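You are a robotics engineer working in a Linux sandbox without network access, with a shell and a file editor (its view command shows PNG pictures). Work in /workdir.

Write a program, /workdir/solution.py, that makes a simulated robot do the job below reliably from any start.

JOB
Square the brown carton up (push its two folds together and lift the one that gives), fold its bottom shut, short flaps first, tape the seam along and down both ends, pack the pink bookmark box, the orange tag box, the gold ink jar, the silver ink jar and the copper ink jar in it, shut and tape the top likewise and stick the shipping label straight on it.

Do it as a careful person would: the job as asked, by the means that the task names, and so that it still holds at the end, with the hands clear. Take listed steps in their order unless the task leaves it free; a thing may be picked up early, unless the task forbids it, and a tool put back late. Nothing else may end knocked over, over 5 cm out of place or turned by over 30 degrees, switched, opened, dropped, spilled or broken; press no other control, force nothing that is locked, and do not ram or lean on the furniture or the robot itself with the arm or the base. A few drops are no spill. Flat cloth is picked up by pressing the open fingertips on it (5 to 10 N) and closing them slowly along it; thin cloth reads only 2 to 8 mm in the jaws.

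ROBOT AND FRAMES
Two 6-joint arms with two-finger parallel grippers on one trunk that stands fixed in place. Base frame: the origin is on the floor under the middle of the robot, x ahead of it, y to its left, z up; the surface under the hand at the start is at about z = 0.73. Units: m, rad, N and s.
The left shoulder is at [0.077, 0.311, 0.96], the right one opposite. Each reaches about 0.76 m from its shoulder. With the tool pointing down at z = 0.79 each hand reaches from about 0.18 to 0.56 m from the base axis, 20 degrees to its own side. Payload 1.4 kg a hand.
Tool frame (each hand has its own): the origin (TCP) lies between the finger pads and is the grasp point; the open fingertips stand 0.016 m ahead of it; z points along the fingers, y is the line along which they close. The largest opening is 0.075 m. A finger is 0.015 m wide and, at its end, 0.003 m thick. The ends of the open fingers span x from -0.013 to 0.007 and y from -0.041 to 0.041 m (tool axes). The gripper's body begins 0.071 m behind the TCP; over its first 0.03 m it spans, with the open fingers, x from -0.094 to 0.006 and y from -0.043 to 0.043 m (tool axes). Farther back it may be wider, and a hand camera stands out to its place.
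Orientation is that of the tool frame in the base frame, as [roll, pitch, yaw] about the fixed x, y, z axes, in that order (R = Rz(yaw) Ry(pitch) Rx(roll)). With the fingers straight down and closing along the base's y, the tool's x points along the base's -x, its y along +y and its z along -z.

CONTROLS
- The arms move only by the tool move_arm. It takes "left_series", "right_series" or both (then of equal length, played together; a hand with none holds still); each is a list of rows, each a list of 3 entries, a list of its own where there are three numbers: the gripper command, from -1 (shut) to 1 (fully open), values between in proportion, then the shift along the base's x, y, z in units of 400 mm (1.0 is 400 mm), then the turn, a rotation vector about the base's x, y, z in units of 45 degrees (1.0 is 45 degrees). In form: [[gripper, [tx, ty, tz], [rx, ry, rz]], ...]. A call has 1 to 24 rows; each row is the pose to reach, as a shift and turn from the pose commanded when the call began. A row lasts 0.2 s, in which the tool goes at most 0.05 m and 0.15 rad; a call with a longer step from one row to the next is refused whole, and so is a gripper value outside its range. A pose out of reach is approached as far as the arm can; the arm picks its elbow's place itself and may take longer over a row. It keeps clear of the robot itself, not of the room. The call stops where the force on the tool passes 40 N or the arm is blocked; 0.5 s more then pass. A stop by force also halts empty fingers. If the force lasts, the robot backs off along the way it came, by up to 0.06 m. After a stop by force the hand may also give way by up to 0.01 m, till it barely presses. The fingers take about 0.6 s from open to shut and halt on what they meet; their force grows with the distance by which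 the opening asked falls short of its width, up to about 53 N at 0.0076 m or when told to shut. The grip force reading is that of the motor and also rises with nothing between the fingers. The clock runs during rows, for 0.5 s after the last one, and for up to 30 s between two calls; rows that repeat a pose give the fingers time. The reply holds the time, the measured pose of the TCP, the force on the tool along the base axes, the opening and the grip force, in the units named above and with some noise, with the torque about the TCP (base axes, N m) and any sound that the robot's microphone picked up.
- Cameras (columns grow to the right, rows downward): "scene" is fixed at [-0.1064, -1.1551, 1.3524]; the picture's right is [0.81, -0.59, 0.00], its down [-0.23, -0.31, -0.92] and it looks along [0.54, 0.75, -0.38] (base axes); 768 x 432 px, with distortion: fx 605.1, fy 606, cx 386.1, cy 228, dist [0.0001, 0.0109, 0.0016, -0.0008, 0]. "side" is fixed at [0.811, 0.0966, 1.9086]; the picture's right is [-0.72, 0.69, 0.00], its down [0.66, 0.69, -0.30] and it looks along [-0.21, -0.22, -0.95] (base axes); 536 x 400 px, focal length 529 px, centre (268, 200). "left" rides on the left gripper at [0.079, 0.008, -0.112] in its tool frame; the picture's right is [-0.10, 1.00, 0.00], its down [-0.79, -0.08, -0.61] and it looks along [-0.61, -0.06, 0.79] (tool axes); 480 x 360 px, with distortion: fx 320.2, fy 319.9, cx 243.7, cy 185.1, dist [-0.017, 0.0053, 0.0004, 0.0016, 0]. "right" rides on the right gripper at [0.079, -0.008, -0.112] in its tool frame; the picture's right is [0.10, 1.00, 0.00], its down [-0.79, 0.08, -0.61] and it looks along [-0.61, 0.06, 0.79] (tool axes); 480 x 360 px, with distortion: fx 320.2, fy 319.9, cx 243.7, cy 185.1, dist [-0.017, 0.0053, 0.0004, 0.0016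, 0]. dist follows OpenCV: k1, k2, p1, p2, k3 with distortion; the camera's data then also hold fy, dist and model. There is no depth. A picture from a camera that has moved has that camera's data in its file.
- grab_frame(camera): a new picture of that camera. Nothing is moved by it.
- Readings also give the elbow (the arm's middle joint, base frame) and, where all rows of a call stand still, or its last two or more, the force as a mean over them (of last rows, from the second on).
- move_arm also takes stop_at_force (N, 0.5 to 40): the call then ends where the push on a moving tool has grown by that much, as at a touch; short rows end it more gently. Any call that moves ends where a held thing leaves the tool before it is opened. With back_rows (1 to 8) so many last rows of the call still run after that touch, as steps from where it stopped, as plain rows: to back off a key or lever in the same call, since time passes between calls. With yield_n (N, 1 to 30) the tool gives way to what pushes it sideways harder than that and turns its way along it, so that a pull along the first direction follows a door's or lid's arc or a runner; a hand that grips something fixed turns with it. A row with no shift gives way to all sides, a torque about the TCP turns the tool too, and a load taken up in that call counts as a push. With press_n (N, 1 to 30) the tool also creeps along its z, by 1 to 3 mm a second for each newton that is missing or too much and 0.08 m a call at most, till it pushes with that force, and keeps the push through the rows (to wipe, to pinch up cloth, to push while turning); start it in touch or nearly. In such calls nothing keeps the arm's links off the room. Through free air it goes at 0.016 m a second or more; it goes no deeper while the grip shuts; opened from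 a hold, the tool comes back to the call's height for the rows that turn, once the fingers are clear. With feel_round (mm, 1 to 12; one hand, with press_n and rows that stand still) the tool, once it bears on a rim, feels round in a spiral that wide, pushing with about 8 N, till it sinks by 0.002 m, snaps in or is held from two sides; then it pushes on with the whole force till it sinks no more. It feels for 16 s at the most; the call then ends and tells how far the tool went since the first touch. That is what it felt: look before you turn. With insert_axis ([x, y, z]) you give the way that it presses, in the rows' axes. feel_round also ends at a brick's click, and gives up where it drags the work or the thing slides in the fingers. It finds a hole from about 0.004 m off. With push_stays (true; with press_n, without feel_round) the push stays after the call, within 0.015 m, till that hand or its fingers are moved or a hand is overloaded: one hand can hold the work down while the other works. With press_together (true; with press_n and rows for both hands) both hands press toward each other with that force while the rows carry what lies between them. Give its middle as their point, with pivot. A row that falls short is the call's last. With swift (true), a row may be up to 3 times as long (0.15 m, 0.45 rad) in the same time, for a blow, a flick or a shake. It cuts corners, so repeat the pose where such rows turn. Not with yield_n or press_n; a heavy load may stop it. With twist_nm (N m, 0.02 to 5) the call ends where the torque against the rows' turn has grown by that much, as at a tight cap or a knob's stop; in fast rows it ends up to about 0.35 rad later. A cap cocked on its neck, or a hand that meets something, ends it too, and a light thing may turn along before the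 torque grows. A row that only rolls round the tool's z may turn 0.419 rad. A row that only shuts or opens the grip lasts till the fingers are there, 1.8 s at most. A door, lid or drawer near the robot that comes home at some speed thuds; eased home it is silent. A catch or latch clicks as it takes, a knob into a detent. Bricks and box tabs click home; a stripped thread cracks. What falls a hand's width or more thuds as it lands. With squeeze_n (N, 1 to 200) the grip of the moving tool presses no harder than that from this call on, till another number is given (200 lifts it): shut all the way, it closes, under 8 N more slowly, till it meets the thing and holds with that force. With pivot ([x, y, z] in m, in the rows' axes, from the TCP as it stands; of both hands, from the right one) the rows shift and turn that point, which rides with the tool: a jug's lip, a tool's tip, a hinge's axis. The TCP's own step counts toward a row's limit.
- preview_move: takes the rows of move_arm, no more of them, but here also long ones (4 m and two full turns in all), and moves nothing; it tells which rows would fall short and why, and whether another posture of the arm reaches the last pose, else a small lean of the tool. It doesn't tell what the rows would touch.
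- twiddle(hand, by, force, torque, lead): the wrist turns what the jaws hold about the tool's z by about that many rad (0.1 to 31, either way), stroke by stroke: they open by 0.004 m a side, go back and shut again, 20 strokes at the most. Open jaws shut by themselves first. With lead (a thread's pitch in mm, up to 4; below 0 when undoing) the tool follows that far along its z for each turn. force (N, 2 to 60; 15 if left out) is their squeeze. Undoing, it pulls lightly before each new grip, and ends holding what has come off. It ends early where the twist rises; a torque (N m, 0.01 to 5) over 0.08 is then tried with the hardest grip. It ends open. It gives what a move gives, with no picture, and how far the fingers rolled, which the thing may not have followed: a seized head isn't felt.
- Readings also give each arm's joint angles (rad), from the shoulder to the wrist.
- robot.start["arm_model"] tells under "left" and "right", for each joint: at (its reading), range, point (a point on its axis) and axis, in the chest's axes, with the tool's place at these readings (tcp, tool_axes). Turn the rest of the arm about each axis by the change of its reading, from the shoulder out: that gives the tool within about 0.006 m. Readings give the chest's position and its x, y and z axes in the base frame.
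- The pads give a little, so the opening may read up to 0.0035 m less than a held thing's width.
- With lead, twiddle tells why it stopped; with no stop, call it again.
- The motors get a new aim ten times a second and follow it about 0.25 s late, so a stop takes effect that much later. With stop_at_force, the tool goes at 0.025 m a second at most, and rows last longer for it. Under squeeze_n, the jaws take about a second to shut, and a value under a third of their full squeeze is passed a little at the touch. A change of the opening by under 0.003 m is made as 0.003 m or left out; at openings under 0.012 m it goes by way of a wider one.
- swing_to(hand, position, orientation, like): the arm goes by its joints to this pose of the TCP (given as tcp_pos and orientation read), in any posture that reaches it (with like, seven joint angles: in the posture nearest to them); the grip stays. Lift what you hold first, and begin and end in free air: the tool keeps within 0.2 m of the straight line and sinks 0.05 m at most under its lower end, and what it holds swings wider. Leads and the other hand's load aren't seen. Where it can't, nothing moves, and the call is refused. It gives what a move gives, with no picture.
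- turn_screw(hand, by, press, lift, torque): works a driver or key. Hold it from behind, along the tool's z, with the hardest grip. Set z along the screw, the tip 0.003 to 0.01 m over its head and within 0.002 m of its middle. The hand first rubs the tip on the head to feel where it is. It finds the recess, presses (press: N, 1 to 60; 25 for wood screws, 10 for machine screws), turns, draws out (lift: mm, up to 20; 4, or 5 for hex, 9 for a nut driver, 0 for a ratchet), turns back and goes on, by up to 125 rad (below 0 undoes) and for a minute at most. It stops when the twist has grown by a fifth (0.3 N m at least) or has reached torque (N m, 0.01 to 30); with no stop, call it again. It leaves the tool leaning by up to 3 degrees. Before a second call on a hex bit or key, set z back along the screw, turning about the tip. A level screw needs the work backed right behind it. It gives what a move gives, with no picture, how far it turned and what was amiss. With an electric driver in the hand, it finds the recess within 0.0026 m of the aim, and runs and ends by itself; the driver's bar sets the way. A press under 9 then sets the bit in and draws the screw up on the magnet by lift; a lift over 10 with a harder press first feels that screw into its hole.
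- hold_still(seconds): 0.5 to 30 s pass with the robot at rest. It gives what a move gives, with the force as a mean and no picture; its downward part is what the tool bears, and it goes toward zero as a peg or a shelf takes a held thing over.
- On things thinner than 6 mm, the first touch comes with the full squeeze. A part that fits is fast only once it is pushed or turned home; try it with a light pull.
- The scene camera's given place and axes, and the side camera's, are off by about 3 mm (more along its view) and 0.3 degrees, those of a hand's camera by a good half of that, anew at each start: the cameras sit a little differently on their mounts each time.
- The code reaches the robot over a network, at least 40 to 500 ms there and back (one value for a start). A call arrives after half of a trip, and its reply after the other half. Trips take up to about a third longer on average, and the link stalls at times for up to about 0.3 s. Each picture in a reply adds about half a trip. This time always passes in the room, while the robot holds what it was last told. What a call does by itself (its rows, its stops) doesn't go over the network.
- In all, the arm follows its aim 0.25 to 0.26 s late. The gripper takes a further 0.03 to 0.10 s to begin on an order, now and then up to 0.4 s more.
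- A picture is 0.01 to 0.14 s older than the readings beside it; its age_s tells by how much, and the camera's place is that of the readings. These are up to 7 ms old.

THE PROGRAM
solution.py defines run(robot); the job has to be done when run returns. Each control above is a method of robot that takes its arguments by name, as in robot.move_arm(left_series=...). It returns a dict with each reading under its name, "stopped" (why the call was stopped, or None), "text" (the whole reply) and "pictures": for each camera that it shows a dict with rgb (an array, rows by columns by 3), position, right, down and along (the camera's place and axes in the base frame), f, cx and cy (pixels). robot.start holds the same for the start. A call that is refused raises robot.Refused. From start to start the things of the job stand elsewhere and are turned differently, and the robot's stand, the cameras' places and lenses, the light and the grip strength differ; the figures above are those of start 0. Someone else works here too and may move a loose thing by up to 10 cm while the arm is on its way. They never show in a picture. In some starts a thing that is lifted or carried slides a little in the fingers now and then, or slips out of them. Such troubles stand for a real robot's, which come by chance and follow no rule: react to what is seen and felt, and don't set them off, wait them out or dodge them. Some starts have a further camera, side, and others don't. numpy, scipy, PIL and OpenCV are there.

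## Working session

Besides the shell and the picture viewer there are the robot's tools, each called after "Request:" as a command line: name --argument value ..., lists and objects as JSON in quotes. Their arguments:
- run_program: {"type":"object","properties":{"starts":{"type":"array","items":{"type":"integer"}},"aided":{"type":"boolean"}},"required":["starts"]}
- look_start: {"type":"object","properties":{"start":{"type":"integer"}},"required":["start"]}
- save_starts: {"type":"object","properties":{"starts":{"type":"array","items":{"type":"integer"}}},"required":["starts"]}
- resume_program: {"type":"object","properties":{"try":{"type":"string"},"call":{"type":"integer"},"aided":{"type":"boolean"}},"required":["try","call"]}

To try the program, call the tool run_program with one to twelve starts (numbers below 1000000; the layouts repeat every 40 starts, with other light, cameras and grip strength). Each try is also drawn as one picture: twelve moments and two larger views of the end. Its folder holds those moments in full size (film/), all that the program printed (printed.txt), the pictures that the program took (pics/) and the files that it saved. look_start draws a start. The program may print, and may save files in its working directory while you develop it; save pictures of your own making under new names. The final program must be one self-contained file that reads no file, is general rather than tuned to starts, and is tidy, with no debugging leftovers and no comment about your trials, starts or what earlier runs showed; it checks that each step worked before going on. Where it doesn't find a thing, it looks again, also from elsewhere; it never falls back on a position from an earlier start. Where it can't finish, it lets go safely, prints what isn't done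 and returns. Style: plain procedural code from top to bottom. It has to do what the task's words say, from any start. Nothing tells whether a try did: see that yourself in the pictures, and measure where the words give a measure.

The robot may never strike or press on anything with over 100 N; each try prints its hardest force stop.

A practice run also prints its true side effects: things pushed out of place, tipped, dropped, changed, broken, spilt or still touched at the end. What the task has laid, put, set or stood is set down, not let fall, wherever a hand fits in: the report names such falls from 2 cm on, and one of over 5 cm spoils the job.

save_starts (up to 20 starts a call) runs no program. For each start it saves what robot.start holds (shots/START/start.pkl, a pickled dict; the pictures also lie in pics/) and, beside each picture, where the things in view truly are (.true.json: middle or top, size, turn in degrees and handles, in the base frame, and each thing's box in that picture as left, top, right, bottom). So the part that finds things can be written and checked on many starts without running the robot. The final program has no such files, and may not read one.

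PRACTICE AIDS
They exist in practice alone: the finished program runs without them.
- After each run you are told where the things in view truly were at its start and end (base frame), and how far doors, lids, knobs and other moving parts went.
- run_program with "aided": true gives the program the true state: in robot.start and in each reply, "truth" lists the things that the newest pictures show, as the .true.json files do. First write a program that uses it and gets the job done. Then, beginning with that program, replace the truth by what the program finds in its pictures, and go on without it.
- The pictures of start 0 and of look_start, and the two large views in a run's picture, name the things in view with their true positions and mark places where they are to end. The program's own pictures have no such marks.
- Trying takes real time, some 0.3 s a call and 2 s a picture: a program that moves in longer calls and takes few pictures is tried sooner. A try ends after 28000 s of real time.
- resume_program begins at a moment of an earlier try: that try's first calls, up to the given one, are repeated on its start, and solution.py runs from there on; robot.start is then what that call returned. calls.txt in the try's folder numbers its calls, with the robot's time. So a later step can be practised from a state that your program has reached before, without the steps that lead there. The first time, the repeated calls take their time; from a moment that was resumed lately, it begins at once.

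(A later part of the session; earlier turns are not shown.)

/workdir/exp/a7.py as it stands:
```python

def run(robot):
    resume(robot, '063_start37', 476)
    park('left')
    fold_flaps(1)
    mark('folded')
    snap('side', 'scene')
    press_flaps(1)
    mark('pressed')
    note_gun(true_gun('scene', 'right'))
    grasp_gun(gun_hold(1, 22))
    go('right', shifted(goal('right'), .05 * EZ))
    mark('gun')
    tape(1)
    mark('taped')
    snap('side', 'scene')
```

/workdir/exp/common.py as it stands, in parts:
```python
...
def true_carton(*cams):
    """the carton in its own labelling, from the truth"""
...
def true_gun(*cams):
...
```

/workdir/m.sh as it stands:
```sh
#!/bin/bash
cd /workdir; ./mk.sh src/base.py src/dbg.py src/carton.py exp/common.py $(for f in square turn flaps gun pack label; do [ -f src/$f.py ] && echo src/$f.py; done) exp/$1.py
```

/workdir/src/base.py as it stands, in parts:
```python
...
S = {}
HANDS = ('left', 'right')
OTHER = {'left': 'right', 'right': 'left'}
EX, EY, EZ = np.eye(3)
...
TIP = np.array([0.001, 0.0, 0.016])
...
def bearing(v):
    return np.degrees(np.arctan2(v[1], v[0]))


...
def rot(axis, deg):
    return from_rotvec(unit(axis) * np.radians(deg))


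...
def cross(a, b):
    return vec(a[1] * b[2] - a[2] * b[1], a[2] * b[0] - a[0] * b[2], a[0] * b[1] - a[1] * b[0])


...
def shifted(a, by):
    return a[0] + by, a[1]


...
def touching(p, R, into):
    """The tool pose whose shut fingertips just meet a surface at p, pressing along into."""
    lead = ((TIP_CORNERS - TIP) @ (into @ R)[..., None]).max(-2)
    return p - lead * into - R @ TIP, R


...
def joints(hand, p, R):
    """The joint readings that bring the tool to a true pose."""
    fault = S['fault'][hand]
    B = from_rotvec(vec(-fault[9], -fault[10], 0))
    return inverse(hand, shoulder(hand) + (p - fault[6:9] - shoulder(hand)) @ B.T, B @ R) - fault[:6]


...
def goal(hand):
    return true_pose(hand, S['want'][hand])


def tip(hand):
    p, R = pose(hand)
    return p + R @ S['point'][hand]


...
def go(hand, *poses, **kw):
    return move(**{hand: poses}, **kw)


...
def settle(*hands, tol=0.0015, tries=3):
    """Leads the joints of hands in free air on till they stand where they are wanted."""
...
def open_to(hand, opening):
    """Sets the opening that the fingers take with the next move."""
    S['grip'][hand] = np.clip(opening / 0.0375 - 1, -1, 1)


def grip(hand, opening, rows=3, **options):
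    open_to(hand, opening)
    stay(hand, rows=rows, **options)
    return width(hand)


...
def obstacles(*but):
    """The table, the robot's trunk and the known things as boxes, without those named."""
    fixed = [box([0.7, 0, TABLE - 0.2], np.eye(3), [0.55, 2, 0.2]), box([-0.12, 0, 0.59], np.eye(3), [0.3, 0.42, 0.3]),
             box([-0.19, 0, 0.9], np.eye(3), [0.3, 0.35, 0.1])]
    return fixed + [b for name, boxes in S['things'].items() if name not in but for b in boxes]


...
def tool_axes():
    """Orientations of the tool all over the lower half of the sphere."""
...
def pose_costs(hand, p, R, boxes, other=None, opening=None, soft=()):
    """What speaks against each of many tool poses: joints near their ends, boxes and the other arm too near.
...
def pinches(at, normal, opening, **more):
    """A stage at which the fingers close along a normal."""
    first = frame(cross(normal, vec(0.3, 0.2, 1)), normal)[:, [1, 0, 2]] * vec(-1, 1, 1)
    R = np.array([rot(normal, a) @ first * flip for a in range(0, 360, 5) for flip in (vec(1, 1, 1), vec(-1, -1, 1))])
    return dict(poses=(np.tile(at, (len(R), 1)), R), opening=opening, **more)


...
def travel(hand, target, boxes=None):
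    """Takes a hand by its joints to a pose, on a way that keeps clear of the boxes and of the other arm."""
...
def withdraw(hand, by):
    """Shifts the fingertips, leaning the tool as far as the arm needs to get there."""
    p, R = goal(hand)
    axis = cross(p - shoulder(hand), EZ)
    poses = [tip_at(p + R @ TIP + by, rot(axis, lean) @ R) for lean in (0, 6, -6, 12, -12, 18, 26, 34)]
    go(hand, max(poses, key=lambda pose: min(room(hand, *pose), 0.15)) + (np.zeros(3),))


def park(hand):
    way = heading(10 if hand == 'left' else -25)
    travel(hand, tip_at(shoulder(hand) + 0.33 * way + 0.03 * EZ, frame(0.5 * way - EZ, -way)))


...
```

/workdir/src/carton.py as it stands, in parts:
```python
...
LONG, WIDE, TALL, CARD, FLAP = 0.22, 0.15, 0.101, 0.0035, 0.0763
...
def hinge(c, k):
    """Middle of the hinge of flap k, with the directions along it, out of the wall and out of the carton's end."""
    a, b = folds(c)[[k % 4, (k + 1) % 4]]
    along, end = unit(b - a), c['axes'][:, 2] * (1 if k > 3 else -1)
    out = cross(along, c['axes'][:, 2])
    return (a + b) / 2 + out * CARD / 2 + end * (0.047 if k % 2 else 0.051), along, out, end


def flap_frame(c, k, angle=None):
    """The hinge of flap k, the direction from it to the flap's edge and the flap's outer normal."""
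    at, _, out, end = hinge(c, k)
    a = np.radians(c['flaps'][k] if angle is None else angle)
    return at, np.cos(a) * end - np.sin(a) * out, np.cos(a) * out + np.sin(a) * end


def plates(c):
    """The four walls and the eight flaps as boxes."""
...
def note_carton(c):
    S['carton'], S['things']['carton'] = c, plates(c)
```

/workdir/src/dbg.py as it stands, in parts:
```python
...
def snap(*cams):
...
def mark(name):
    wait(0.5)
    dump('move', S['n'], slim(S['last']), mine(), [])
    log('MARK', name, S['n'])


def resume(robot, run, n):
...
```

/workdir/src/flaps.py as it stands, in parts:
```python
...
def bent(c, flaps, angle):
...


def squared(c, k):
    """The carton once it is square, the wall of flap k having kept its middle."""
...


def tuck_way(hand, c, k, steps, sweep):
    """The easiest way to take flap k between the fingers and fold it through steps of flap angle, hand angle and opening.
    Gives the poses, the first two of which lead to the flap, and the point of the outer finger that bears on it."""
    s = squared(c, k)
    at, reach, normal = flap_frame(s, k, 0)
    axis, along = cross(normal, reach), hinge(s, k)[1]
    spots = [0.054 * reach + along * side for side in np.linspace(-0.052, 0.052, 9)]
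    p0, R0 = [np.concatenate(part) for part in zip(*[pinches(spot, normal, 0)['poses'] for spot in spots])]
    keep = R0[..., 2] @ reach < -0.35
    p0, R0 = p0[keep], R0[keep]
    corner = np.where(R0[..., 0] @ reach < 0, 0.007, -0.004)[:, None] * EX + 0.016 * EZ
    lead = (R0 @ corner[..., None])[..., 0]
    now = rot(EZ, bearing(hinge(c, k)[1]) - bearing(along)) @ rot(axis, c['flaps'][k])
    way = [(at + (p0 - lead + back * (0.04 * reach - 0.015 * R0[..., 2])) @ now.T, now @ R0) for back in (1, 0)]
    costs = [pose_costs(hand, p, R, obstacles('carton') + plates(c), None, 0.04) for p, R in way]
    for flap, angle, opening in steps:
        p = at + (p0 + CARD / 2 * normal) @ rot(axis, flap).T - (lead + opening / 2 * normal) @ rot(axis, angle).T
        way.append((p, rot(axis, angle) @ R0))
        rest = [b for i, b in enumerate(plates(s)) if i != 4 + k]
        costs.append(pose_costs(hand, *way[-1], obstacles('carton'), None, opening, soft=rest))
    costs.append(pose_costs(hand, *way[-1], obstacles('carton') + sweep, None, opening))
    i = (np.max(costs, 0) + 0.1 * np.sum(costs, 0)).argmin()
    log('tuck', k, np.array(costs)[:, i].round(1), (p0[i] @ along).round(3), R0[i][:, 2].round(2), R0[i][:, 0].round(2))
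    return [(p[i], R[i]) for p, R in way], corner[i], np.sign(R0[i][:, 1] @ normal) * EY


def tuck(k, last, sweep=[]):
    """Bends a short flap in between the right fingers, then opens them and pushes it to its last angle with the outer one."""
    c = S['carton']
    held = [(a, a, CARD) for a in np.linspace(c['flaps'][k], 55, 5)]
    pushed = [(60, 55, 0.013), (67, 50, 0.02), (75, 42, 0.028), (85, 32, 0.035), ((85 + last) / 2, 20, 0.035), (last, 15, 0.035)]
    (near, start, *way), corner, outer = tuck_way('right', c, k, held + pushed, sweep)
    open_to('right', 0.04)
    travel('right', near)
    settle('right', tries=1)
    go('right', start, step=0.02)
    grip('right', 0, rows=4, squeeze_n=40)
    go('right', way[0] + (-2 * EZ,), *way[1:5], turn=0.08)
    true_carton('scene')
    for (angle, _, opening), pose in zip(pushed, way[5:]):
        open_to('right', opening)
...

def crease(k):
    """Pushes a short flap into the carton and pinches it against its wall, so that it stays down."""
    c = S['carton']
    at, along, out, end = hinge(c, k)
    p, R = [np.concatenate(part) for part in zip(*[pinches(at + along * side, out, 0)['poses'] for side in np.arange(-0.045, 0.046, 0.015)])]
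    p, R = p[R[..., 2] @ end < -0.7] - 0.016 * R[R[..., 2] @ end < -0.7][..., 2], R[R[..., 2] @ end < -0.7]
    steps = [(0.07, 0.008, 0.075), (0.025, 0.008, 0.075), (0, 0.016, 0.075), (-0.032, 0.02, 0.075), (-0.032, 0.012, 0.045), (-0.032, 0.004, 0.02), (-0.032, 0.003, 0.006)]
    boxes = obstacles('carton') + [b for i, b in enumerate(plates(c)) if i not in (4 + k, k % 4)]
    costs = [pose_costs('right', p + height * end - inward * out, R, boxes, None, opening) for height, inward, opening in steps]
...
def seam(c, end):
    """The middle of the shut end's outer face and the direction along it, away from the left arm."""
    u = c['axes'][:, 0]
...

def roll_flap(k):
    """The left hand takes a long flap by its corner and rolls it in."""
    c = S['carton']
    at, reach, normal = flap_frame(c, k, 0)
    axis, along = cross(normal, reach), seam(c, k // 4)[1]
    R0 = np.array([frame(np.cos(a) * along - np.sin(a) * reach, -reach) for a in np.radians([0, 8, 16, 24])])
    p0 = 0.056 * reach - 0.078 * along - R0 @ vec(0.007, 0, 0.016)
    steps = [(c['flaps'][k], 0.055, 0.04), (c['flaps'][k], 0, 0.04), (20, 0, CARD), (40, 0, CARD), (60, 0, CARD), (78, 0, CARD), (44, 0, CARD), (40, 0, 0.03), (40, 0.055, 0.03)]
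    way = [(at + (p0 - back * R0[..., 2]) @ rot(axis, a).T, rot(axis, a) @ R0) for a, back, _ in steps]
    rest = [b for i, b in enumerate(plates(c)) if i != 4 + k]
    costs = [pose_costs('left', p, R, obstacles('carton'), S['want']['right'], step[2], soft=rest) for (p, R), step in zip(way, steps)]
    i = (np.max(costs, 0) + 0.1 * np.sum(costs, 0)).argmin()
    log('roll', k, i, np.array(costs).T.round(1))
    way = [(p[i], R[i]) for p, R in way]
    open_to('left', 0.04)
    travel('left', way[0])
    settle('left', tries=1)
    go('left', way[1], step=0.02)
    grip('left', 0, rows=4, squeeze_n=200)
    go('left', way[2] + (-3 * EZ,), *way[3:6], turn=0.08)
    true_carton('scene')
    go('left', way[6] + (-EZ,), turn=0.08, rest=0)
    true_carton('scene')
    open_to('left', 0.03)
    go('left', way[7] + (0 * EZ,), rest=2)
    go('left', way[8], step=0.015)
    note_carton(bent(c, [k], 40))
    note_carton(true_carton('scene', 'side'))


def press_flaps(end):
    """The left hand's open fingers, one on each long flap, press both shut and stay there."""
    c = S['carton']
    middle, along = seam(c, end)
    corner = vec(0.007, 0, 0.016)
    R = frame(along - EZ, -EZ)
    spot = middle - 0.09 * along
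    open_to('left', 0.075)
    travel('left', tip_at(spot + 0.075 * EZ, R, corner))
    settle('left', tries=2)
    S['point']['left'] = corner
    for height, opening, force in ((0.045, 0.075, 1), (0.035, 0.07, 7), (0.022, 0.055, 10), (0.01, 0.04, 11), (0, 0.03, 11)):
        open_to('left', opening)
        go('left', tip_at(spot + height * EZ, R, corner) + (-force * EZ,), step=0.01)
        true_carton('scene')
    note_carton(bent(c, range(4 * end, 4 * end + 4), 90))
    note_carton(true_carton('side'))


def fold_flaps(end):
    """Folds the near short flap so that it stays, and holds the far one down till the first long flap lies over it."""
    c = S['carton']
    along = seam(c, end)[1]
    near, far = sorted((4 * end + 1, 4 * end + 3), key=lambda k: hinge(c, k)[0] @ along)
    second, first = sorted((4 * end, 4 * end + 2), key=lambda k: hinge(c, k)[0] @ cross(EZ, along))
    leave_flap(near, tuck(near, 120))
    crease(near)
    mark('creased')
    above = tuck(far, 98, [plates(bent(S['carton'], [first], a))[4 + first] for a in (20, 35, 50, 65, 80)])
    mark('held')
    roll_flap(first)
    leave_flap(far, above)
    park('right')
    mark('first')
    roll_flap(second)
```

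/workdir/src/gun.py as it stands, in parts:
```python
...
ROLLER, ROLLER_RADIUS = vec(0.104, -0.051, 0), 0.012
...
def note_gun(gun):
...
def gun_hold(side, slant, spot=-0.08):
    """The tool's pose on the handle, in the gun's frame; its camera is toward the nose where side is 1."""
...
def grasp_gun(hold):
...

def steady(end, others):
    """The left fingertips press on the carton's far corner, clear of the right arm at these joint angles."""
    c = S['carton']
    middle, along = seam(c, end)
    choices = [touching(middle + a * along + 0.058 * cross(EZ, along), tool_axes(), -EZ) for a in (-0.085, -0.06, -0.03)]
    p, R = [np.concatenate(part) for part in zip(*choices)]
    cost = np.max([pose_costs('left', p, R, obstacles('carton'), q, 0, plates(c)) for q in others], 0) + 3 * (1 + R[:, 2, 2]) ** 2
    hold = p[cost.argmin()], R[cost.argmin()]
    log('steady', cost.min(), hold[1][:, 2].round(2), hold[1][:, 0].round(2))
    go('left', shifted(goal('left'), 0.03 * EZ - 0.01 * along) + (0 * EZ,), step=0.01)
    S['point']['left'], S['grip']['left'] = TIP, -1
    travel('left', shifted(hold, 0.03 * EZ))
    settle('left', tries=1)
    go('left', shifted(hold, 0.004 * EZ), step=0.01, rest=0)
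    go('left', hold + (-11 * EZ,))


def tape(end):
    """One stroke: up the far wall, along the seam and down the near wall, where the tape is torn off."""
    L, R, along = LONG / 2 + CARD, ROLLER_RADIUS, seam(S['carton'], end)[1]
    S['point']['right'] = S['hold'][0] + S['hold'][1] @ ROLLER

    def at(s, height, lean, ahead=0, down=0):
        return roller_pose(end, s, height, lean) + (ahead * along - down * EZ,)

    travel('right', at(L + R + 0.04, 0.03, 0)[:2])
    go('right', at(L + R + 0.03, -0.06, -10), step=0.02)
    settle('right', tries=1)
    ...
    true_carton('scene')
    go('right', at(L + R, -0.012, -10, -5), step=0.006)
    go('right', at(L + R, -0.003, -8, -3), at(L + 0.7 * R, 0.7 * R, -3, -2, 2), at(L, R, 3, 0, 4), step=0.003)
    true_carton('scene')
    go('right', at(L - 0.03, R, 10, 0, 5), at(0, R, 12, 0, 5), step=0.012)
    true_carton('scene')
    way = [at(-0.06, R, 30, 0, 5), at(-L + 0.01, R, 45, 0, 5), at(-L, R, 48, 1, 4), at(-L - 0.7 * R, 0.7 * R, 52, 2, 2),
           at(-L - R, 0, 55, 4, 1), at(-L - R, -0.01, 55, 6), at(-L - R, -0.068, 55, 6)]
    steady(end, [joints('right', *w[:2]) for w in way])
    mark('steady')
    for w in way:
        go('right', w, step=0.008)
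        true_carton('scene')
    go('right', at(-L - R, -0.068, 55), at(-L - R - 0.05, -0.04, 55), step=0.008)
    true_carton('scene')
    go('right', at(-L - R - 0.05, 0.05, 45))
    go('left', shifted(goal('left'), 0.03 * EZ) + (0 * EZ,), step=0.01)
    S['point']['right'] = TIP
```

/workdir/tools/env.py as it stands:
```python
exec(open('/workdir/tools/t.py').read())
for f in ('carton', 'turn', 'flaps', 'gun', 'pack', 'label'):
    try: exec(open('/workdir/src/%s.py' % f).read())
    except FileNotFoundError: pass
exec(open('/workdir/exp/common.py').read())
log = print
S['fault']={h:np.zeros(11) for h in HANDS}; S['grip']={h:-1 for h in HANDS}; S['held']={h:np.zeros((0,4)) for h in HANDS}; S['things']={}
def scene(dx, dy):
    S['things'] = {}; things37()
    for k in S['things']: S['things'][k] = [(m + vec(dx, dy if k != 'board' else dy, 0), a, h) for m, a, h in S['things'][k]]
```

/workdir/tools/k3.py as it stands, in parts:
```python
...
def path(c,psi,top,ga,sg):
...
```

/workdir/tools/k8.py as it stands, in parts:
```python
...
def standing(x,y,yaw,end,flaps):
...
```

```bash
cd /workdir && cat > tools/k23.py <<'E'
import sys; sys.path.insert(0,'tools')
from env import *
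from k8 import standing
import env
src=open('src/flaps.py').read()
src=src.replace("np.linspace(-0.052, 0.052, 9)","SIDES").replace("keep = R0[..., 2] @ reach < -0.35","keep = (R0[..., 2] @ reach < -0.35) | ((R0[..., 2] @ reach < 0.01) & ((R0[..., 2] @ along) * (p0 @ along) < -0.07))")
exec(src)
SIDES=np.linspace(-.085,.085,7)
out=[]
log=lambda *a: out.append(a)
S['things']={}
for most in (50,60):
 for hand in HANDS:
  for end in (0,1):
   for x,y,yaw in ((.45,-.19,-41),(.42,-.24,-46),(.50,-.15,-37),(.5,-.25,-50)):
    line='%d %s %d %.2f %.2f '%(most,hand,end,x,y)
    for k,fl in ((0,[0,90,0,90]),(2,[40,90,0,90])):
        c=standing(x,y,yaw,end,fl); al=seam(c,end)[1]
        ks=sorted((4*end,4*end+2),key=lambda j:-hinge(c,j)[0]@cross(EZ,al))
        f=np.array(c['flaps']); f[ks[0]]=fl[0]; f[ks[1]]=0; c['flaps']=f
        held=[(a,a,CARD) for a in np.linspace(0,most,3)]
        pushed=[(most+5,most,.013),(most+12,most-5,.02),(most+20,most-13,.028),(80,most-(23 if most==50 else 13),.035 if most==50 else .028)]
        tuck_way(hand,c,ks[k//2],held+pushed,[])
        o=out[-1]; line+='| %5.1f@%d s%.2f %s '%(o[2].max(),o[2].argmax(),o[3]*np.sign(hinge(c,ks[k//2])[1]@al),o[4])
    print(line)
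E
python3 tools/k23.py
```

```text
50 left 0 0.45 -0.19 |   0.0@0 s-0.09 [ 0.68 -0.59 -0.43] |   1.5@8 s-0.09 [ 0.73 -0.63 -0.27] 
50 left 0 0.42 -0.24 |   0.0@0 s-0.09 [ 0.64 -0.66 -0.4 ] |   0.7@8 s-0.09 [ 0.66 -0.68 -0.32] 
50 left 0 0.50 -0.15 |   0.0@0 s-0.09 [ 0.74 -0.56 -0.37] |   1.0@8 s-0.09 [ 0.76 -0.58 -0.29] 
50 left 0 0.50 -0.25 |   0.0@0 s-0.09 [ 0.59 -0.71 -0.38] |   0.8@8 s-0.09 [ 0.61 -0.73 -0.3 ] 
50 left 1 0.45 -0.19 |   0.0@0 s-0.09 [ 0.68 -0.59 -0.43] |   1.5@8 s-0.09 [ 0.73 -0.63 -0.27] 
50 left 1 0.42 -0.24 |   0.2@5 s-0.09 [ 0.64 -0.66 -0.4 ] |   9.9@1 s-0.09 [ 0.64 -0.66 -0.4 ] 
50 left 1 0.50 -0.15 |   0.0@0 s-0.09 [ 0.74 -0.56 -0.37] |   1.0@8 s-0.09 [ 0.76 -0.58 -0.29] 
50 left 1 0.50 -0.25 |   0.0@0 s-0.09 [ 0.59 -0.71 -0.38] |   0.8@8 s-0.09 [ 0.61 -0.73 -0.3 ] 
50 right 0 0.45 -0.19 |   1.9@0 s-0.09 [ 0.61 -0.53 -0.58] | 216.1@7 s0.03 [ 0.68 -0.59 -0.43] 
50 right 0 0.42 -0.24 |   1.4@8 s-0.06 [ 0.41 -0.43 -0.81] | 208.3@1 s-0.00 [ 0.61 -0.63 -0.48] 
50 right 0 0.50 -0.15 |   1.3@0 s-0.09 [ 0.71 -0.54 -0.45] | 176.0@8 s-0.03 [ 0.74 -0.56 -0.37] 
50 right 0 0.50 -0.25 |   1.7@0 s-0.09 [ 0.57 -0.68 -0.46] | 187.0@6 s-0.00 [ 0.59 -0.71 -0.38] 
50 right 1 0.45 -0.19 |   0.1@0 s-0.09 [ 0.53 -0.46 -0.71] |  71.9@8 s-0.03 [ 0.65 -0.57 -0.51] 
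50 right 1 0.42 -0.24 |   0.1@4 s-0.09 [ 0.46 -0.47 -0.75] |  32.2@8 s-0.06 [ 0.58 -0.6  -0.55] 
50 right 1 0.50 -0.15 |   0.0@0 s-0.09 [ 0.71 -0.54 -0.45] |  47.2@8 s-0.03 [ 0.68 -0.51 -0.53] 
50 right 1 0.50 -0.25 |   0.1@0 s-0.09 [ 0.54 -0.65 -0.53] |  45.5@8 s-0.03 [ 0.54 -0.65 -0.53] 
60 left 0 0.45 -0.19 |   0.6@7 s-0.09 [ 0.68 -0.59 -0.43] |   0.8@7 s-0.09 [ 0.71 -0.61 -0.35] 
60 left 0 0.42 -0.24 |   0.4@7 s-0.09 [ 0.64 -0.66 -0.4 ] |   1.0@7 s-0.09 [ 0.66 -0.68 -0.32] 
60 left 0 0.50 -0.15 |   0.6@7 s-0.09 [ 0.74 -0.56 -0.37] |   0.7@4 s-0.09 [ 0.74 -0.56 -0.37] 
60 left 0 0.50 -0.25 |   0.5@7 s-0.09 [ 0.59 -0.71 -0.38] |   1.0@4 s-0.09 [ 0.59 -0.71 -0.38] 
60 left 1 0.45 -0.19 |   5.4@6 s-0.09 [ 0.65 -0.57 -0.51] |   0.8@7 s-0.09 [ 0.71 -0.61 -0.35] 
60 left 1 0.42 -0.24 |  12.1@6 s-0.09 [ 0.58 -0.6  -0.55] |   7.9@5 s-0.09 [ 0.54 -0.56 -0.63] 
60 left 1 0.50 -0.15 |   0.6@7 s-0.09 [ 0.74 -0.56 -0.37] |   0.7@4 s-0.09 [ 0.74 -0.56 -0.37] 
60 left 1 0.50 -0.25 |   0.5@7 s-0.09 [ 0.59 -0.71 -0.38] |   1.0@4 s-0.09 [ 0.59 -0.71 -0.38] 
60 right 0 0.45 -0.19 |   1.9@0 s-0.09 [ 0.61 -0.53 -0.58] | 398.3@1 s0.09 [ 0.68 -0.59 -0.43] 
60 right 0 0.42 -0.24 |   1.7@0 s-0.09 [ 0.54 -0.56 -0.63] | 398.3@1 s0.09 [ 0.61 -0.63 -0.48] 
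60 right 0 0.50 -0.15 |   1.3@0 s-0.09 [ 0.71 -0.54 -0.45] | 193.2@5 s0.03 [ 0.74 -0.56 -0.37] 
60 right 0 0.50 -0.25 |   1.8@0 s-0.09 [ 0.54 -0.65 -0.53] | 398.3@1 s0.09 [ 0.57 -0.68 -0.46] 
60 right 1 0.45 -0.19 |   0.7@5 s-0.09 [ 0.37 -0.32 -0.87] | 130.2@7 s0.03 [ 0.68 -0.59 -0.43] 
60 right 1 0.42 -0.24 |   7.3@5 s-0.06 [ 0.41 -0.43 -0.81] | 122.1@6 s-0.03 [ 0.64 -0.66 -0.4 ] 
60 right 1 0.50 -0.15 |   0.2@5 s-0.09 [ 0.6  -0.45 -0.67] | 117.3@6 s-0.03 [ 0.74 -0.56 -0.37] 
60 right 1 0.50 -0.25 |   0.1@0 s-0.09 [ 0.54 -0.65 -0.53] | 180.7@5 s0.03 [ 0.59 -0.71 -0.38] 
```

```bash
cd /workdir && cp src/flaps.py old/flaps_roll.py && python3 - <<'E'
s=open('src/flaps.py').read()
a=s.index("def tuck_way("); b=s.index("def crease(k):")
s=s[:a]+'''def tuck_way(hand, c, k, steps, sweep):
    """The easiest way to take flap k between the fingers and fold it through steps of flap angle, hand angle and opening.
    Gives the poses, the first two of which lead to the flap, and the point of the outer finger that bears on it."""
    s, other = squared(c, k), S['want'][OTHER[hand]]
    at, reach, normal = flap_frame(s, k, 0)
    axis, along = cross(normal, reach), hinge(s, k)[1]
    spots = [0.054 * reach + along * side for side in np.linspace(-1, 1, 9) * (0.052 if k % 2 else 0.08)]
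    p0, R0 = [np.concatenate(part) for part in zip(*[pinches(spot, normal, 0)['poses'] for spot in spots])]
    keep = R0[..., 2] @ reach < -0.3
    p0, R0 = p0[keep], R0[keep]
    corner = np.where(R0[..., 0] @ reach < 0, 0.007, -0.004)[:, None] * EX + 0.016 * EZ
    lead = (R0 @ corner[..., None])[..., 0]
    now = rot(EZ, bearing(hinge(c, k)[1]) - bearing(along)) @ rot(axis, c['flaps'][k])
    way = [(at + (p0 - lead + back * (0.04 * reach - 0.015 * R0[..., 2])) @ now.T, now @ R0) for back in (1, 0)]
    costs = [pose_costs(hand, p, R, obstacles('carton') + plates(c), other, 0.04) for p, R in way]
    for flap, angle, opening in steps:
        p = at + (p0 + CARD / 2 * normal) @ rot(axis, flap).T - (lead + opening / 2 * normal) @ rot(axis, angle).T
        way.append((p, rot(axis, angle) @ R0))
        rest = [b for i, b in enumerate(plates(s)) if i != 4 + k]
        costs.append(pose_costs(hand, *way[-1], obstacles('carton'), other, opening, soft=rest))
    costs.append(pose_costs(hand, *way[-1], obstacles('carton') + sweep, None, opening))
    i = (np.max(costs, 0) + 0.1 * np.sum(costs, 0)).argmin()
    log('tuck', k, np.array(costs)[:, i].round(1), (p0[i] @ along).round(3), R0[i][:, 2].round(2), R0[i][:, 0].round(2))
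    return [(p[i], R[i]) for p, R in way], corner[i], np.sign(R0[i][:, 1] @ normal) * EY


def tuck(hand, k, last, sweep=()):
    """Bends a flap in between the fingers, then opens them and pushes it on to its last angle with the outer one."""
    c, most = S['carton'], 55 if k % 2 else 50
    held = [(a, a, CARD) for a in np.linspace(c['flaps'][k], most, 5)]
    pushed = [(most + 5, most, 0.013), (most + 12, most - 5, 0.02), (most + 20, most - 13, 0.028), (most + 30, most - 23, 0.035)]
    pushed += [((85 + last) / 2, 20, 0.035), (last, 15, 0.035)] if k % 2 else [(last, 22, 0.035)]
    (near, start, *way), corner, outer = tuck_way(hand, c, k, held + pushed, list(sweep))
    open_to(hand, 0.04)
    travel(hand, near)
    settle(hand, tries=1)
    go(hand, start, step=0.02)
    grip(hand, 0, rows=4, squeeze_n=40)
    go(hand, way[0] + (-2 * EZ,), *way[1:5], turn=0.08)
    true_carton('scene')
    for (angle, _, opening), pose in zip(pushed, way[5:]):
        open_to(hand, opening)
        S['point'][hand] = corner + opening / 2 * outer
        go(hand, pose + (-(4 if k % 2 else 6) / np.sin(np.radians(angle)) * EZ,), step=0.01, turn=0.08, rest=0)
        settle(hand, tol=0.004, tries=2)
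        true_carton('scene')
    note_carton(bent(squared(c, k), [k], last))
    note_carton(true_carton('scene', 'side'))
    return way[-2]


def leave_flap(hand, k, above):
    S['trim'][hand] *= 0
    out = hinge(S['carton'], k)[2]
    go(hand, shifted(above, 0.004 * EZ) + (0 * EZ,), shifted(above, 0.03 * EZ + 0.005 * out), step=0.008)
    S['point'][hand] = TIP
    withdraw(hand, (hinge(S['carton'], k)[0][2] + 0.1 - tip(hand)[2]) * EZ + 0.01 * out)
    note_carton(bent(S['carton'], [k], 0.55 * S['carton']['flaps'][k] - 5))
    note_carton(true_carton('scene', 'side'))


'''+s[b:]
a=s.index("def roll_flap("); b=s.index("def press_flaps(")
s=s[:a]+s[b:]
a=s.index("    leave_flap(near, tuck(near")
s=s[:a]+'''    leave_flap('right', near, tuck('right', near, 120))
    crease(near)
    mark('creased')
    above = tuck('right', far, 98, [plates(bent(S['carton'], [first], a))[4 + first] for a in (20, 35, 50, 65, 80)])
    mark('held')
    leave_flap('left', first, tuck('left', first, 84))
    leave_flap('right', far, above)
    note_carton(bent(S['carton'], [far], 85))
    park('right')
    mark('first')
    leave_flap('left', second, tuck('left', second, 84))
'''
open('src/flaps.py','w').write(s)
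E
./m.sh a7 && W=0.003 python3 tools/dry.py 063_start37 476 2>&1| tail -1; grep -vE '^  #|^travel' /tmp/dry/log.txt | cut -c1-200
```

```text
TypeError: cannot unpack non-iterable NoneType object
resumed 063_start37 476 708.8
tuck 5 [0.  0.  0.  0.  0.  0.  0.9 2.1 1.7 1.5 1.5 1.6 1.7 0. ] -0.013 [ 0.43  0.49 -0.76] [-0.49 -0.57 -0.65]
crease 5 [0. 0. 0. 0. 0. 0. 0.] 0.03 [ 0.07  0.08 -0.99] [-0.65 -0.75 -0.1 ]
MARK creased 513
tuck 7 [0.  0.  0.  0.  0.  0.  0.2 0.3 0.3 0.3 0.2 0.2 0.3 1.6] -0.026 [ 0.23  0.27 -0.93] [-0.61 -0.71 -0.36]
MARK held 535
tuck 4 [0.  0.  0.  0.  0.  0.  0.  0.4 0.3 0.  0.1 0.  0. ] 0.08 [ 0.71 -0.61 -0.35] [-0.27  0.23 -0.94]
MARK first 561
tuck 6 [0.  0.  0.  0.  0.  0.  0.  1.6 7.9 0.8 2.3 1.8 0. ] -0.08 [ 0.71 -0.61 -0.35] [-0.27  0.23 -0.94]
MARK folded 584
MARK pressed 595
```

```bash
cd /workdir && sed -i "s/note_gun(true_gun('scene', 'right'))/note_gun(true_gun('scene', 'right') or S['gun'])/" exp/a7.py && ./m.sh a7 && W=0.003 python3 tools/dry.py 063_start37 476 2>&1| tail -1; grep -vE '^  #|^travel' /tmp/dry/log.txt | cut -c1-200 | tail -5
```

```text
dry ok 158 calls 921 s
MARK pressed 595
MARK gun 605
steady 0.3828020753803685 [-0.06 -0.76 -0.64] [-0.78  0.44 -0.44]
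MARK steady 621
MARK taped 632
```

Request:
resume_program --try "063_start37" --call 476 --aided true

```text
start 37: the program ran to its end; ended at 939 s after 214 calls; force stops 0; side effects: tape gun is still touched; picture: runs/064_start37/film.png
truly, at the start (base frame, m): brown carton middle [0.46, -0.155, 0.732], turned -90.0 degrees; pink bookmark box middle [0.385, 0.105, 0.746], turned -90.0 degrees; brown carton inside top [0.415, -0.155, 0.808], turned -90.0 degrees; orange tag box middle [0.47, 0.105, 0.75], turned -90.0 degrees; gold ink jar middle [0.548, 0.169, 0.754], turned -90.0 degrees; silver ink jar middle [0.548, 0.105, 0.754], turned -90.0 degrees; copper ink jar middle [0.548, 0.041, 0.754], turned -90.0 degrees; shipping label middle [0.677, 0.04, 0.805], turned -90.0 degrees; brown carton left bottom flap middle [0.375, -0.12, 0.738], turned to 0.0 degrees (shut 90.0, open 0.0); brown carton front bottom flap middle [0.371, -0.155, 0.732], turned to 0.0 degrees (shut 90.0, open 0.0); brown carton left wall middle [0.46, -0.12, 0.738], turned to 2.0 degrees (shut 90.0, open 0.0); brown carton back bottom flap middle [0.371, -0.305, 0.741], turned to 0.0 degrees (shut 90.0, open 0.0); brown carton right bottom flap middle [0.375, -0.34, 0.734], turned to -0.0 degrees (shut 90.0, open 0.0); brown carton back wall middle [0.46, -0.305, 0.741], turned to 178.0 degrees (shut 90.0, open 0.0); brown carton left top flap middle [0.545, -0.12, 0.738], turned to 0.0 degrees (shut 90.0, open 0.0); brown carton right wall middle [0.46, -0.34, 0.734], turned to 2.0 degrees (shut 90.0, open 0.0)
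truly, at the end (base frame, m): brown carton middle [0.516, -0.143, 0.782], turned -67.0 degrees; orange tag box middle [0.436, -0.227, 0.753], turned 110.0 degrees; gold ink jar middle [0.504, -0.229, 0.781], turned -162.0 degrees; silver ink jar middle [0.485, -0.193, 0.781], turned -160.0 degrees; shipping label middle [0.677, 0.04, 0.805], turned -90.0 degrees; red tape gun middle [0.319, 0.035, 0.936], turned -57.0 degrees; brown carton left top flap middle [0.417, -0.106, 0.828], turned to 92.2 degrees (shut 90.0, open 0.0); brown carton front top flap middle [0.489, -0.154, 0.857], turned to 52.0 degrees (shut 90.0, open 0.0); brown carton back top flap middle [0.386, -0.2, 0.869], turned to 17.7 degrees (shut 90.0, open 0.0); brown carton right top flap middle [0.475, -0.242, 0.831], turned to 86.6 degrees (shut 90.0, open 0.0); brown carton back wall middle [0.376, -0.205, 0.782], turned to 90.8 degrees (shut 90.0, open 0.0); brown carton back bottom flap middle [0.411, -0.19, 0.732], turned to 90.0 degrees (shut 90.0, open 0.0); order tray middle [0.465, 0.105, 0.735], turned -90.0 degrees; brown carton right wall middle [0.49, -0.276, 0.782], turned to 89.2 degrees (shut 90.0, open 0.0); label feeder middle [0.71, 0.04, 0.767], turned -90.0 degrees
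truly, parts that move: brown carton left bottom flap turns from 90 (shut) to 0 (open) degrees: 0 at the start, 0 to 90.6 on the way, 89.7 at the end; brown carton front bottom flap turns from 90 (shut) to 0 (open) degrees: 0 at the start, 0 to 90.3 on the way, 90.2 at the end; brown carton left wall turns from 90 (shut) to 0 (open) degrees: 2 at the start, 2 to 89.3 on the way, 89.2 at the end; brown carton back bottom flap turns from 90 (shut) to 0 (open) degrees: 0 at the start, 0 to 90 on the way, 90 at the end; brown carton right bottom flap turns from 90 (shut) to 0 (open) degrees: -0 at the start, -0 to 90 on the way, 89.7 at the end; brown carton back wall turns from 90 (shut) to 0 (open) degrees: 178 at the start, 90.7 to 178 on the way, 90.8 at the end; brown carton left top flap turns from 90 (shut) to 0 (open) degrees: 0 at the start, 0 to 172 on the way, 92.2 at the end; brown carton right wall turns from 90 (shut) to 0 (open) degrees: 2 at the start, 2 to 89.3 on the way, 89.2 at the end
```

```bash
cd /workdir && grep -E 'carton|MARK|!|^tuck|^crease' runs/064_start37/log.txt | sed -E 's/ w \[[^]]*\]//; s/fit.*//; s/\[ *(8|9)[0-9]\. +(8|9)[0-9]\. +(8|9)[0-9]\. +(8|9)[0-9]\./[/' | cut -c1-130
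```

```text
tuck 5 [0.  0.  0.  0.  0.  0.  0.9 2.1 1.7 1.5 1.5 1.6 1.7 0. ] -0.013 [ 0.43  0.49 -0.76] [-0.49 -0.57 -0.65]
   > #483 carton [ 453. -192.  782.] u [-0.74  0.67  0.  ] open 87 [  1. 53.  1. -0.] 
   > #486 carton [ 453. -192.  782.] u [-0.74  0.67 -0.  ] open 87 [  1. 55.  1. -0.] 
   > #489 carton [ 453. -192.  782.] u [-0.74  0.67 -0.  ] open 87 [  1. 58.  1. -0.] 
   > #491 carton [ 453. -192.  782.] u [-0.74  0.67 -0.  ] open 87 [  1. 70.  2. -0.] 
   > #493 carton [ 453. -192.  782.] u [-0.74  0.67 -0.  ] open 87 [  0. 83.  2. -0.] 
   > #495 carton [ 453. -192.  782.] u [-0.74  0.67 -0.  ] open 87 [   0. 101.   2.  -0.] 
   > #499 carton [ 453. -192.  782.] u [-0.74  0.67 -0.  ] open 87 [   0. 114.   6.  -0.] 
   > #501 carton [ 453. -192.  782.] u [-0.74  0.67 -0.  ] open 87 [   0. 114.   6.  -0.] 
   > #505 carton [ 453. -192.  782.] u [-0.74  0.67  0.  ] open 87 [  0. 62.  1. -0.] 
crease 5 [0. 0. 0. 0. 0. 0. 0.] 0.03 [ 0.06  0.08 -0.99] [-0.63 -0.77 -0.1 ]
   > #510 carton [ 453. -192.  782.] u [-0.74  0.67 -0.  ] open 87 [   0. 124.   1.  -0.] 
   > #513 carton [ 450. -190.  782.] u [-0.73  0.68 -0.  ] open 87 [   0. 129.   1.  -0.] 
   > #516 carton [ 453. -192.  782.] u [-0.73  0.68  0.  ] open 87 [   0. 156.   1.  -0.] 
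   > #519 carton [ 455. -194.  783.] u [-0.73  0.68  0.  ] open 87 [   0. 172.   1.  -0.] 
   > #524 carton [ 453. -192.  782.] u [-0.73  0.69 -0.  ] open 87 [   0. 124.   1.  -0.] 
   > #528 carton [ 453. -192.  782.] u [-0.73  0.69  0.  ] open 87 [  0. 92.  1. -0.] 
MARK creased 529
tuck 7 [0.3 0.  0.  0.  0.  0.  1.  1.1 1.1 1.1 1.1 1.1 1.1 0.1] -0.039 [ 0.18  0.2  -0.96] [-0.66 -0.7  -0.27]
   > #535 carton [ 454. -186.  782.] u [-0.7   0.72  0.  ] open 87 [  0. 92.  1. 54.] 
   > #537 carton [ 454. -186.  782.] u [-0.7   0.72  0.  ] open 87 [  0. 92.  1. 56.] 
   > #540 carton [ 454. -186.  782.] u [-0.7   0.72 -0.  ] open 87 [  0. 92.  1. 64.] 
   > #542 carton [ 454. -186.  782.] u [-0.7   0.72 -0.  ] open 87 [  0. 92.  1. 72.] 
   > #545 carton [ 454. -186.  782.] u [-0.7   0.72 -0.  ] open 87 [  0. 92.  0. 82.] 
   > #547 carton [ 454. -186.  782.] u [-0.7   0.72 -0.  ] open 87 [  0. 92.  0. 90.] 
   > #549 carton [ 454. -186.  782.] u [-0.7   0.72 -0.  ] open 87 [  0. 92.  0. 96.] 
   > #551 carton [ 454. -186.  782.] u [-0.7   0.72 -0.  ] open 87 [  0. 92.  0. 96.] 
MARK held 552
tuck 4 [0. 0. 0. 0. 0. 0. 0. 0. 0. 0. 0. 0. 0.] 0.08 [ 0.64 -0.66 -0.4 ] [-0.28  0.29 -0.92]
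   > #558 carton [ 455. -187.  782.] u [-0.7   0.72  0.  ] open 88 [ 50. 92.  0. 97.] 
   > #562 carton [ 451. -186.  782.] u [-0.71  0.7   0.  ] open 88 [ 51. 92.  0. 98.] 
   > #566 carton [ 450. -186.  782.] u [-0.72  0.69  0.  ] open 88 [ 53. 92.  0. 99.] 
   > #570 carton [ 450. -186.  782.] u [-0.72  0.69  0.  ] open 88 [ 66. 92.  0. 99.] 
   > #574 carton [ 450. -186.  782.] u [-0.72  0.69  0.  ] open 88 [  81. 106.   0.  99.] 
   > #578 carton [ 450. -187.  782.] u [-0.72  0.69  0.  ] open 88 [  86. 106.   0.  99.] 
   > #580 carton [ 450. -187.  782.] u [-0.72  0.69  0.  ] open 88 [  86. 106.   0.  99.] 
   > #584 carton [ 450. -187.  782.] u [-0.72  0.69  0.  ] open 88 [ 47. 92.  0. 99.] 
   > #588 carton [ 450. -187.  782.] u [-0.72  0.69  0.  ] open 88 [ 46. 92.  0. 84.] 
MARK first 590
tuck 6 [0.  0.  0.  0.  0.  0.  0.1 0.9 1.4 3.  0.6 0.6 0. ] -0.08 [ 0.68 -0.65 -0.33] [-0.24  0.23 -0.94]
   > #596 carton [ 453. -188.  782.] u [-0.71  0.7   0.  ] open 89 [ 43. 92. 50. 88.] 
   > #600 carton [ 454. -183.  782.] u [-0.68  0.73  0.  ] open 89 [ 53. 92. 48. 87.] 
   > #604 carton [ 466. -178.  782.] u [-0.62  0.79  0.  ] open 89 [ 47. 92. 38. 87.] 
   > #608 carton [ 470. -176.  782.] u [-0.59  0.81  0.  ] open 89 [ 47. 93. 36. 86.] 
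   > #612 carton [ 476. -173.  782.] u [-0.55  0.84  0.  ] open 89 [  46. 104.  26.  86.] 
   > #616 carton [ 479. -172.  782.] u [-0.53  0.85  0.  ] open 89 [  46. 104.  26.  86.] 
   > #618 carton [ 479. -172.  782.] u [-0.53  0.85  0.  ] open 89 [  46. 104.  26.  86.] 
   > #622 carton [ 478. -172.  782.] u [-0.53  0.85  0.  ] open 89 [ 46. 92. 19. 86.] 
MARK folded 623
   > #630 carton [ 478. -172.  782.] u [-0.53  0.85 -0.  ] open 89 [ 47. 92. 19. 86.] 
   > #632 carton [ 478. -173.  782.] u [-0.54  0.84  0.  ] open 89 [ 72. 92. 19. 88.] 
   > #634 carton [ 475. -174.  782.] u [-0.56  0.83  0.  ] open 89 [ 90. 92. 19. 90.] 
   > #636 carton [ 474. -175.  782.] u [-0.57  0.82  0.  ] open 89 [ 90. 92. 19. 90.] 
   > #638 carton [ 474. -176.  782.] u [-0.58  0.82  0.  ] open 89 [ 90. 92. 19. 90.] 
   > #639 carton [ 474. -176.  782.] u [-0.58  0.82  0.  ] open 89 [ 90. 92. 19. 90.] 
MARK pressed 640
MARK gun 650
     ! heard: rip
   > #657 carton [ 474. -177.  782.] u [-0.58  0.82 -0.  ] open 89 [ 90. 92. 19. 90.] 
     ! heard: rip
   > #661 carton [ 474. -177.  782.] u [-0.58  0.82 -0.  ] open 89 [ 90. 92. 19. 90.] 
     ! heard: snap
   > #663 carton [ 474. -177.  782.] u [-0.58  0.82 -0.  ] open 89 [ 90. 92. 19. 90.] 
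MARK steady 669
   > #671 carton [ 474. -177.  782.] u [-0.58  0.82 -0.  ] open 89 [ 90. 95. 19. 90.] 
   > #673 carton [ 474. -177.  782.] u [-0.58  0.82 -0.  ] open 89 [  90. 101.  19.  90.] 
   > #675 carton [ 474. -177.  782.] u [-0.58  0.82 -0.  ] open 89 [  90. 106.  19.  90.] 
   > #677 carton [ 474. -177.  782.] u [-0.58  0.82 -0.  ] open 89 [ 90. 98. 19. 90.] 
   > #679 carton [ 474. -177.  782.] u [-0.58  0.82 -0.  ] open 89 [ 90. 96. 19. 90.] 
   > #681 carton [ 474. -177.  782.] u [-0.58  0.82 -0.  ] open 89 [ 90. 94. 19. 90.] 
   > #683 carton [ 474. -177.  782.] u [-0.58  0.82 -0.  ] open 89 [  90. 134.  19.  90.] 
   > #685 carton [ 446. -174.  782.] u [-0.39  0.92 -0.  ] open 89 [  90. 139.  18.  90.] 
     ! right hand out of reach, approached as far as the arm can: row 1 (row 1: the arm would meet the other arm; short by 0.008 m
MARK taped 688
```

```bash
cd /workdir && python3 - <<'E'
s=open('src/flaps.py').read()
s=s.replace("""    pushed = [(most + 5, most, 0.013), (most + 12, most - 5, 0.02), (most + 20, most - 13, 0.028), (most + 30, most - 23, 0.035)]
    pushed += [((85 + last) / 2, 20, 0.035), (last, 15, 0.035)] if k % 2 else [(last, 22, 0.035)]
""","""    pushed = [(most + 5, most, 0.013), (most + 12, most - 5, 0.02), (most + 20, most - 14, 0.028), (most + 29, most - 25, 0.035)]
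    pushed += [((85 + last) / 2, 20, 0.035), (last, 15, 0.035)] if k % 2 else [(last, 12, 0.035)]
""")
a=s.index("def fold_flaps(end):")
s=s[:a]+'''def bear(hand, spots, force, others, sweep=()):
    """Presses down on the easiest of some spots of the carton, clear of the other arm at these joint angles."""
    p, R = [np.concatenate(part) for part in zip(*[touching(spot, tool_axes(), -EZ) for spot in spots])]
    boxes = obstacles('carton') + list(sweep)
    cost = np.max([pose_costs(hand, p, R, boxes, q, 0, plates(S['carton'])) for q in others], 0) + 3 * (1 + R[:, 2, 2]) ** 2
    cost += pose_costs(hand, p + 0.04 * EZ, R, boxes)
    hold = p[cost.argmin()], R[cost.argmin()]
    log('bear', cost.min(), hold[1][:, 2].round(2), hold[1][:, 0].round(2))
    S['point'][hand], S['grip'][hand] = TIP, -1
    travel(hand, shifted(hold, 0.035 * EZ))
    settle(hand, tries=1)
    go(hand, shifted(hold, 0.004 * EZ), step=0.01, rest=0)
    go(hand, hold + (-force * EZ,))


def lift_off(hand, by=0.03 * EZ):
    go(hand, shifted(goal(hand), by) + (0 * EZ,), step=0.01)
    S['point'][hand] = TIP


def sweep_of(k):
    return [plates(bent(S['carton'], [k], a))[4 + k] for a in (0, 20, 35, 50, 65, 80)]


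def fold_flaps(end):
    """The near short flap is creased so that it stays down; the right hand holds the far one, then the first long one, while the left folds on."""
    c = S['carton']
    along = seam(c, end)[1]
    across = cross(EZ, along)
    near, far = sorted((4 * end + 1, 4 * end + 3), key=lambda k: hinge(c, k)[0] @ along)
    second, first = sorted((4 * end, 4 * end + 2), key=lambda k: hinge(c, k)[0] @ across)
    if not S.get('skip'):
        leave_flap('right', near, tuck('right', near, 120))
        crease(near)
        mark('creased')
        above = tuck('right', far, 98, sweep_of(first))
        mark('held')
    else:
        above = shifted(goal('right'), .007 * EZ)
    above_first = tuck('left', first, 86)
    leave_flap('right', far, above)
    note_carton(bent(S['carton'], [far], 90))
    middle = seam(S['carton'], end)[0]
    bear('right', [middle + s * along + 0.028 * across for s in (0.03, 0.055)], 9, [S['want']['left']], sweep_of(second))
    leave_flap('left', first, above_first)
    note_carton(bent(S['carton'], [first], 90))
    mark('first')
    leave_flap('left', second, tuck('left', second, 86))
    press_flaps(end)
    lift_off('right')
'''
open('src/flaps.py','w').write(s)
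s=open('src/gun.py').read()
a=s.index("def steady("); b=s.index("def tape(end)")
s=s[:a]+s[b:]
s=s.replace("""    steady(end, [joints('right', *w[:2]) for w in way])
""","""    lift_off('left', 0.03 * EZ - 0.01 * along)
    bear('left', [middle + s * along + 0.058 * cross(EZ, along) for s in (-0.085, -0.06, -0.03)], 11, [joints('right', *w[:2]) for w in way])
""")
s=s.replace("L, R, along = LONG / 2 + CARD, ROLLER_RADIUS, seam(S['carton'], end)[1]","L, R, (middle, along) = LONG / 2 + CARD, ROLLER_RADIUS, seam(S['carton'], end)")
s=s.replace("""    go('left', shifted(goal('left'), 0.03 * EZ) + (0 * EZ,), step=0.01)
""","""    lift_off('left')
""")
open('src/gun.py','w').write(s)
E
cat > exp/a7.py <<'E'

def run(robot):
    resume(robot, '064_start37', 552)
    S['skip'] = 1
    fold_flaps(1)
    mark('folded')
    snap('side', 'scene')
    note_gun(true_gun('scene', 'right') or S['gun'])
    grasp_gun(gun_hold(1, 22))
    go('right', shifted(goal('right'), .05 * EZ))
    mark('gun')
    tape(1)
    mark('taped')
    snap('side', 'scene')
E
cat > cl.sh <<'E'
#!/bin/bash
r=$(ls -d runs/*/ | tail -1)
grep -E "carton|MARK|!|^tuck|^crease|^bear|$1" $r/log.txt | sed -E 's/ w \[[^]]*\]//; s/fit.*//; s/\[ *(8|9)[0-9]\. +(8|9)[0-9]\. +(8|9)[0-9]\. +(8|9)[0-9]\./[/; s/   > //; s/ carton//' | cut -c1-130 | uniq -f1
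E
chmod +x cl.sh; sed -i 's/|\$1"/${1:+|$1}"/' cl.sh
./m.sh a7 && W=0.035 python3 tools/dry.py 064_start37 552 2>&1| tail -1; grep -vE '^  #|^travel' /tmp/dry/log.txt | cut -c1-200
```

```text
dry ok 102 calls 929 s
resumed 064_start37 552 777.6
tuck 4 [0. 0. 0. 0. 0. 0. 0. 0. 0. 0. 0. 0. 0.] 0.08 [ 0.64 -0.66 -0.4 ] [-0.28  0.29 -0.92]
bear 0.0006924131056142234 [ 0.17 -0.   -0.98] [-0.49  0.87 -0.09]
MARK first 580
tuck 6 [0. 0. 0. 0. 0. 0. 0. 0. 0. 0. 0. 0. 0.] -0.08 [ 0.61 -0.63 -0.48] [-0.34  0.34 -0.88]
MARK folded 613
MARK gun 625
bear 0.3828020753803685 [-0.06 -0.76 -0.64] [-0.78  0.44 -0.44]
MARK steady 641
MARK taped 652
```

Request:
resume_program --try "064_start37" --call 552 --aided true

```text
start 37: the program ran to its end; ended at 950 s after 140 calls; force stops 0; side effects: tape gun is still touched; picture: runs/065_start37/film.png
truly, at the start (base frame, m): brown carton middle [0.46, -0.155, 0.732], turned -90.0 degrees; pink bookmark box middle [0.385, 0.105, 0.746], turned -90.0 degrees; brown carton inside top [0.415, -0.155, 0.808], turned -90.0 degrees; orange tag box middle [0.47, 0.105, 0.75], turned -90.0 degrees; gold ink jar middle [0.548, 0.169, 0.754], turned -90.0 degrees; silver ink jar middle [0.548, 0.105, 0.754], turned -90.0 degrees; copper ink jar middle [0.548, 0.041, 0.754], turned -90.0 degrees; shipping label middle [0.677, 0.04, 0.805], turned -90.0 degrees; brown carton left bottom flap middle [0.375, -0.12, 0.738], turned to 0.0 degrees (shut 90.0, open 0.0); brown carton front bottom flap middle [0.371, -0.155, 0.732], turned to 0.0 degrees (shut 90.0, open 0.0); brown carton left wall middle [0.46, -0.12, 0.738], turned to 2.0 degrees (shut 90.0, open 0.0); brown carton back bottom flap middle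 [0.371, -0.305, 0.741], turned to 0.0 degrees (shut 90.0, open 0.0); brown carton right bottom flap middle [0.375, -0.34, 0.734], turned to -0.0 degrees (shut 90.0, open 0.0); brown carton back wall middle [0.46, -0.305, 0.741], turned to 178.0 degrees (shut 90.0, open 0.0); brown carton left top flap middle [0.545, -0.12, 0.738], turned to 0.0 degrees (shut 90.0, open 0.0); brown carton right wall middle [0.46, -0.34, 0.734], turned to 2.0 degrees (shut 90.0, open 0.0)
truly, at the end (base frame, m): brown carton middle [0.504, -0.127, 0.782], turned -46.0 degrees; shipping label middle [0.677, 0.04, 0.805], turned -90.0 degrees; red tape gun middle [0.268, -0.003, 1.026], turned -45.0 degrees; brown carton left top flap middle [0.401, -0.129, 0.828], turned to 92.1 degrees (shut 90.0, open 0.0); brown carton front top flap middle [0.477, -0.154, 0.833], turned to 90.3 degrees (shut 90.0, open 0.0); brown carton left wall middle [0.374, -0.103, 0.782], turned to 87.4 degrees (shut 90.0, open 0.0); brown carton back top flap middle [0.426, -0.212, 0.833], turned to 90.2 degrees (shut 90.0, open 0.0); brown carton right top flap middle [0.502, -0.237, 0.829], turned to 90.0 degrees (shut 90.0, open 0.0); brown carton back wall middle [0.399, -0.239, 0.782], turned to 92.6 degrees (shut 90.0, open 0.0); brown carton back bottom flap middle [0.426, -0.212, 0.732], turned to 90.0 degrees (shut 90.0, open 0.0); order tray middle [0.465, 0.105, 0.735], turned -90.0 degrees; brown carton right wall middle [0.53, -0.263, 0.782], turned to 87.4 degrees (shut 90.0, open 0.0); label feeder middle [0.71, 0.04, 0.767], turned -90.0 degrees
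truly, parts that move: brown carton left bottom flap turns from 90 (shut) to 0 (open) degrees: 0 at the start, 0 to 89.9 on the way, 89.7 at the end; brown carton front bottom flap turns from 90 (shut) to 0 (open) degrees: 0 at the start, 0 to 0 on the way, 0 at the end; brown carton left wall turns from 90 (shut) to 0 (open) degrees: 2 at the start, 2 to 87.5 on the way, 87.4 at the end; brown carton back bottom flap turns from 90 (shut) to 0 (open) degrees: 0 at the start, 0 to 90 on the way, 90 at the end; brown carton right bottom flap turns from 90 (shut) to 0 (open) degrees: -0 at the start, -0 to 89.9 on the way, 89.7 at the end; brown carton back wall turns from 90 (shut) to 0 (open) degrees: 178 at the start, 92.5 to 178 on the way, 92.6 at the end; brown carton left top flap turns from 90 (shut) to 0 (open) degrees: 0 at the start, 0 to 172 on the way, 92.1 at the end; brown carton right wall turns from 90 (shut) to 0 (open) degrees: 2 at the start, 2 to 87.5 on the way, 87.4 at the end
```

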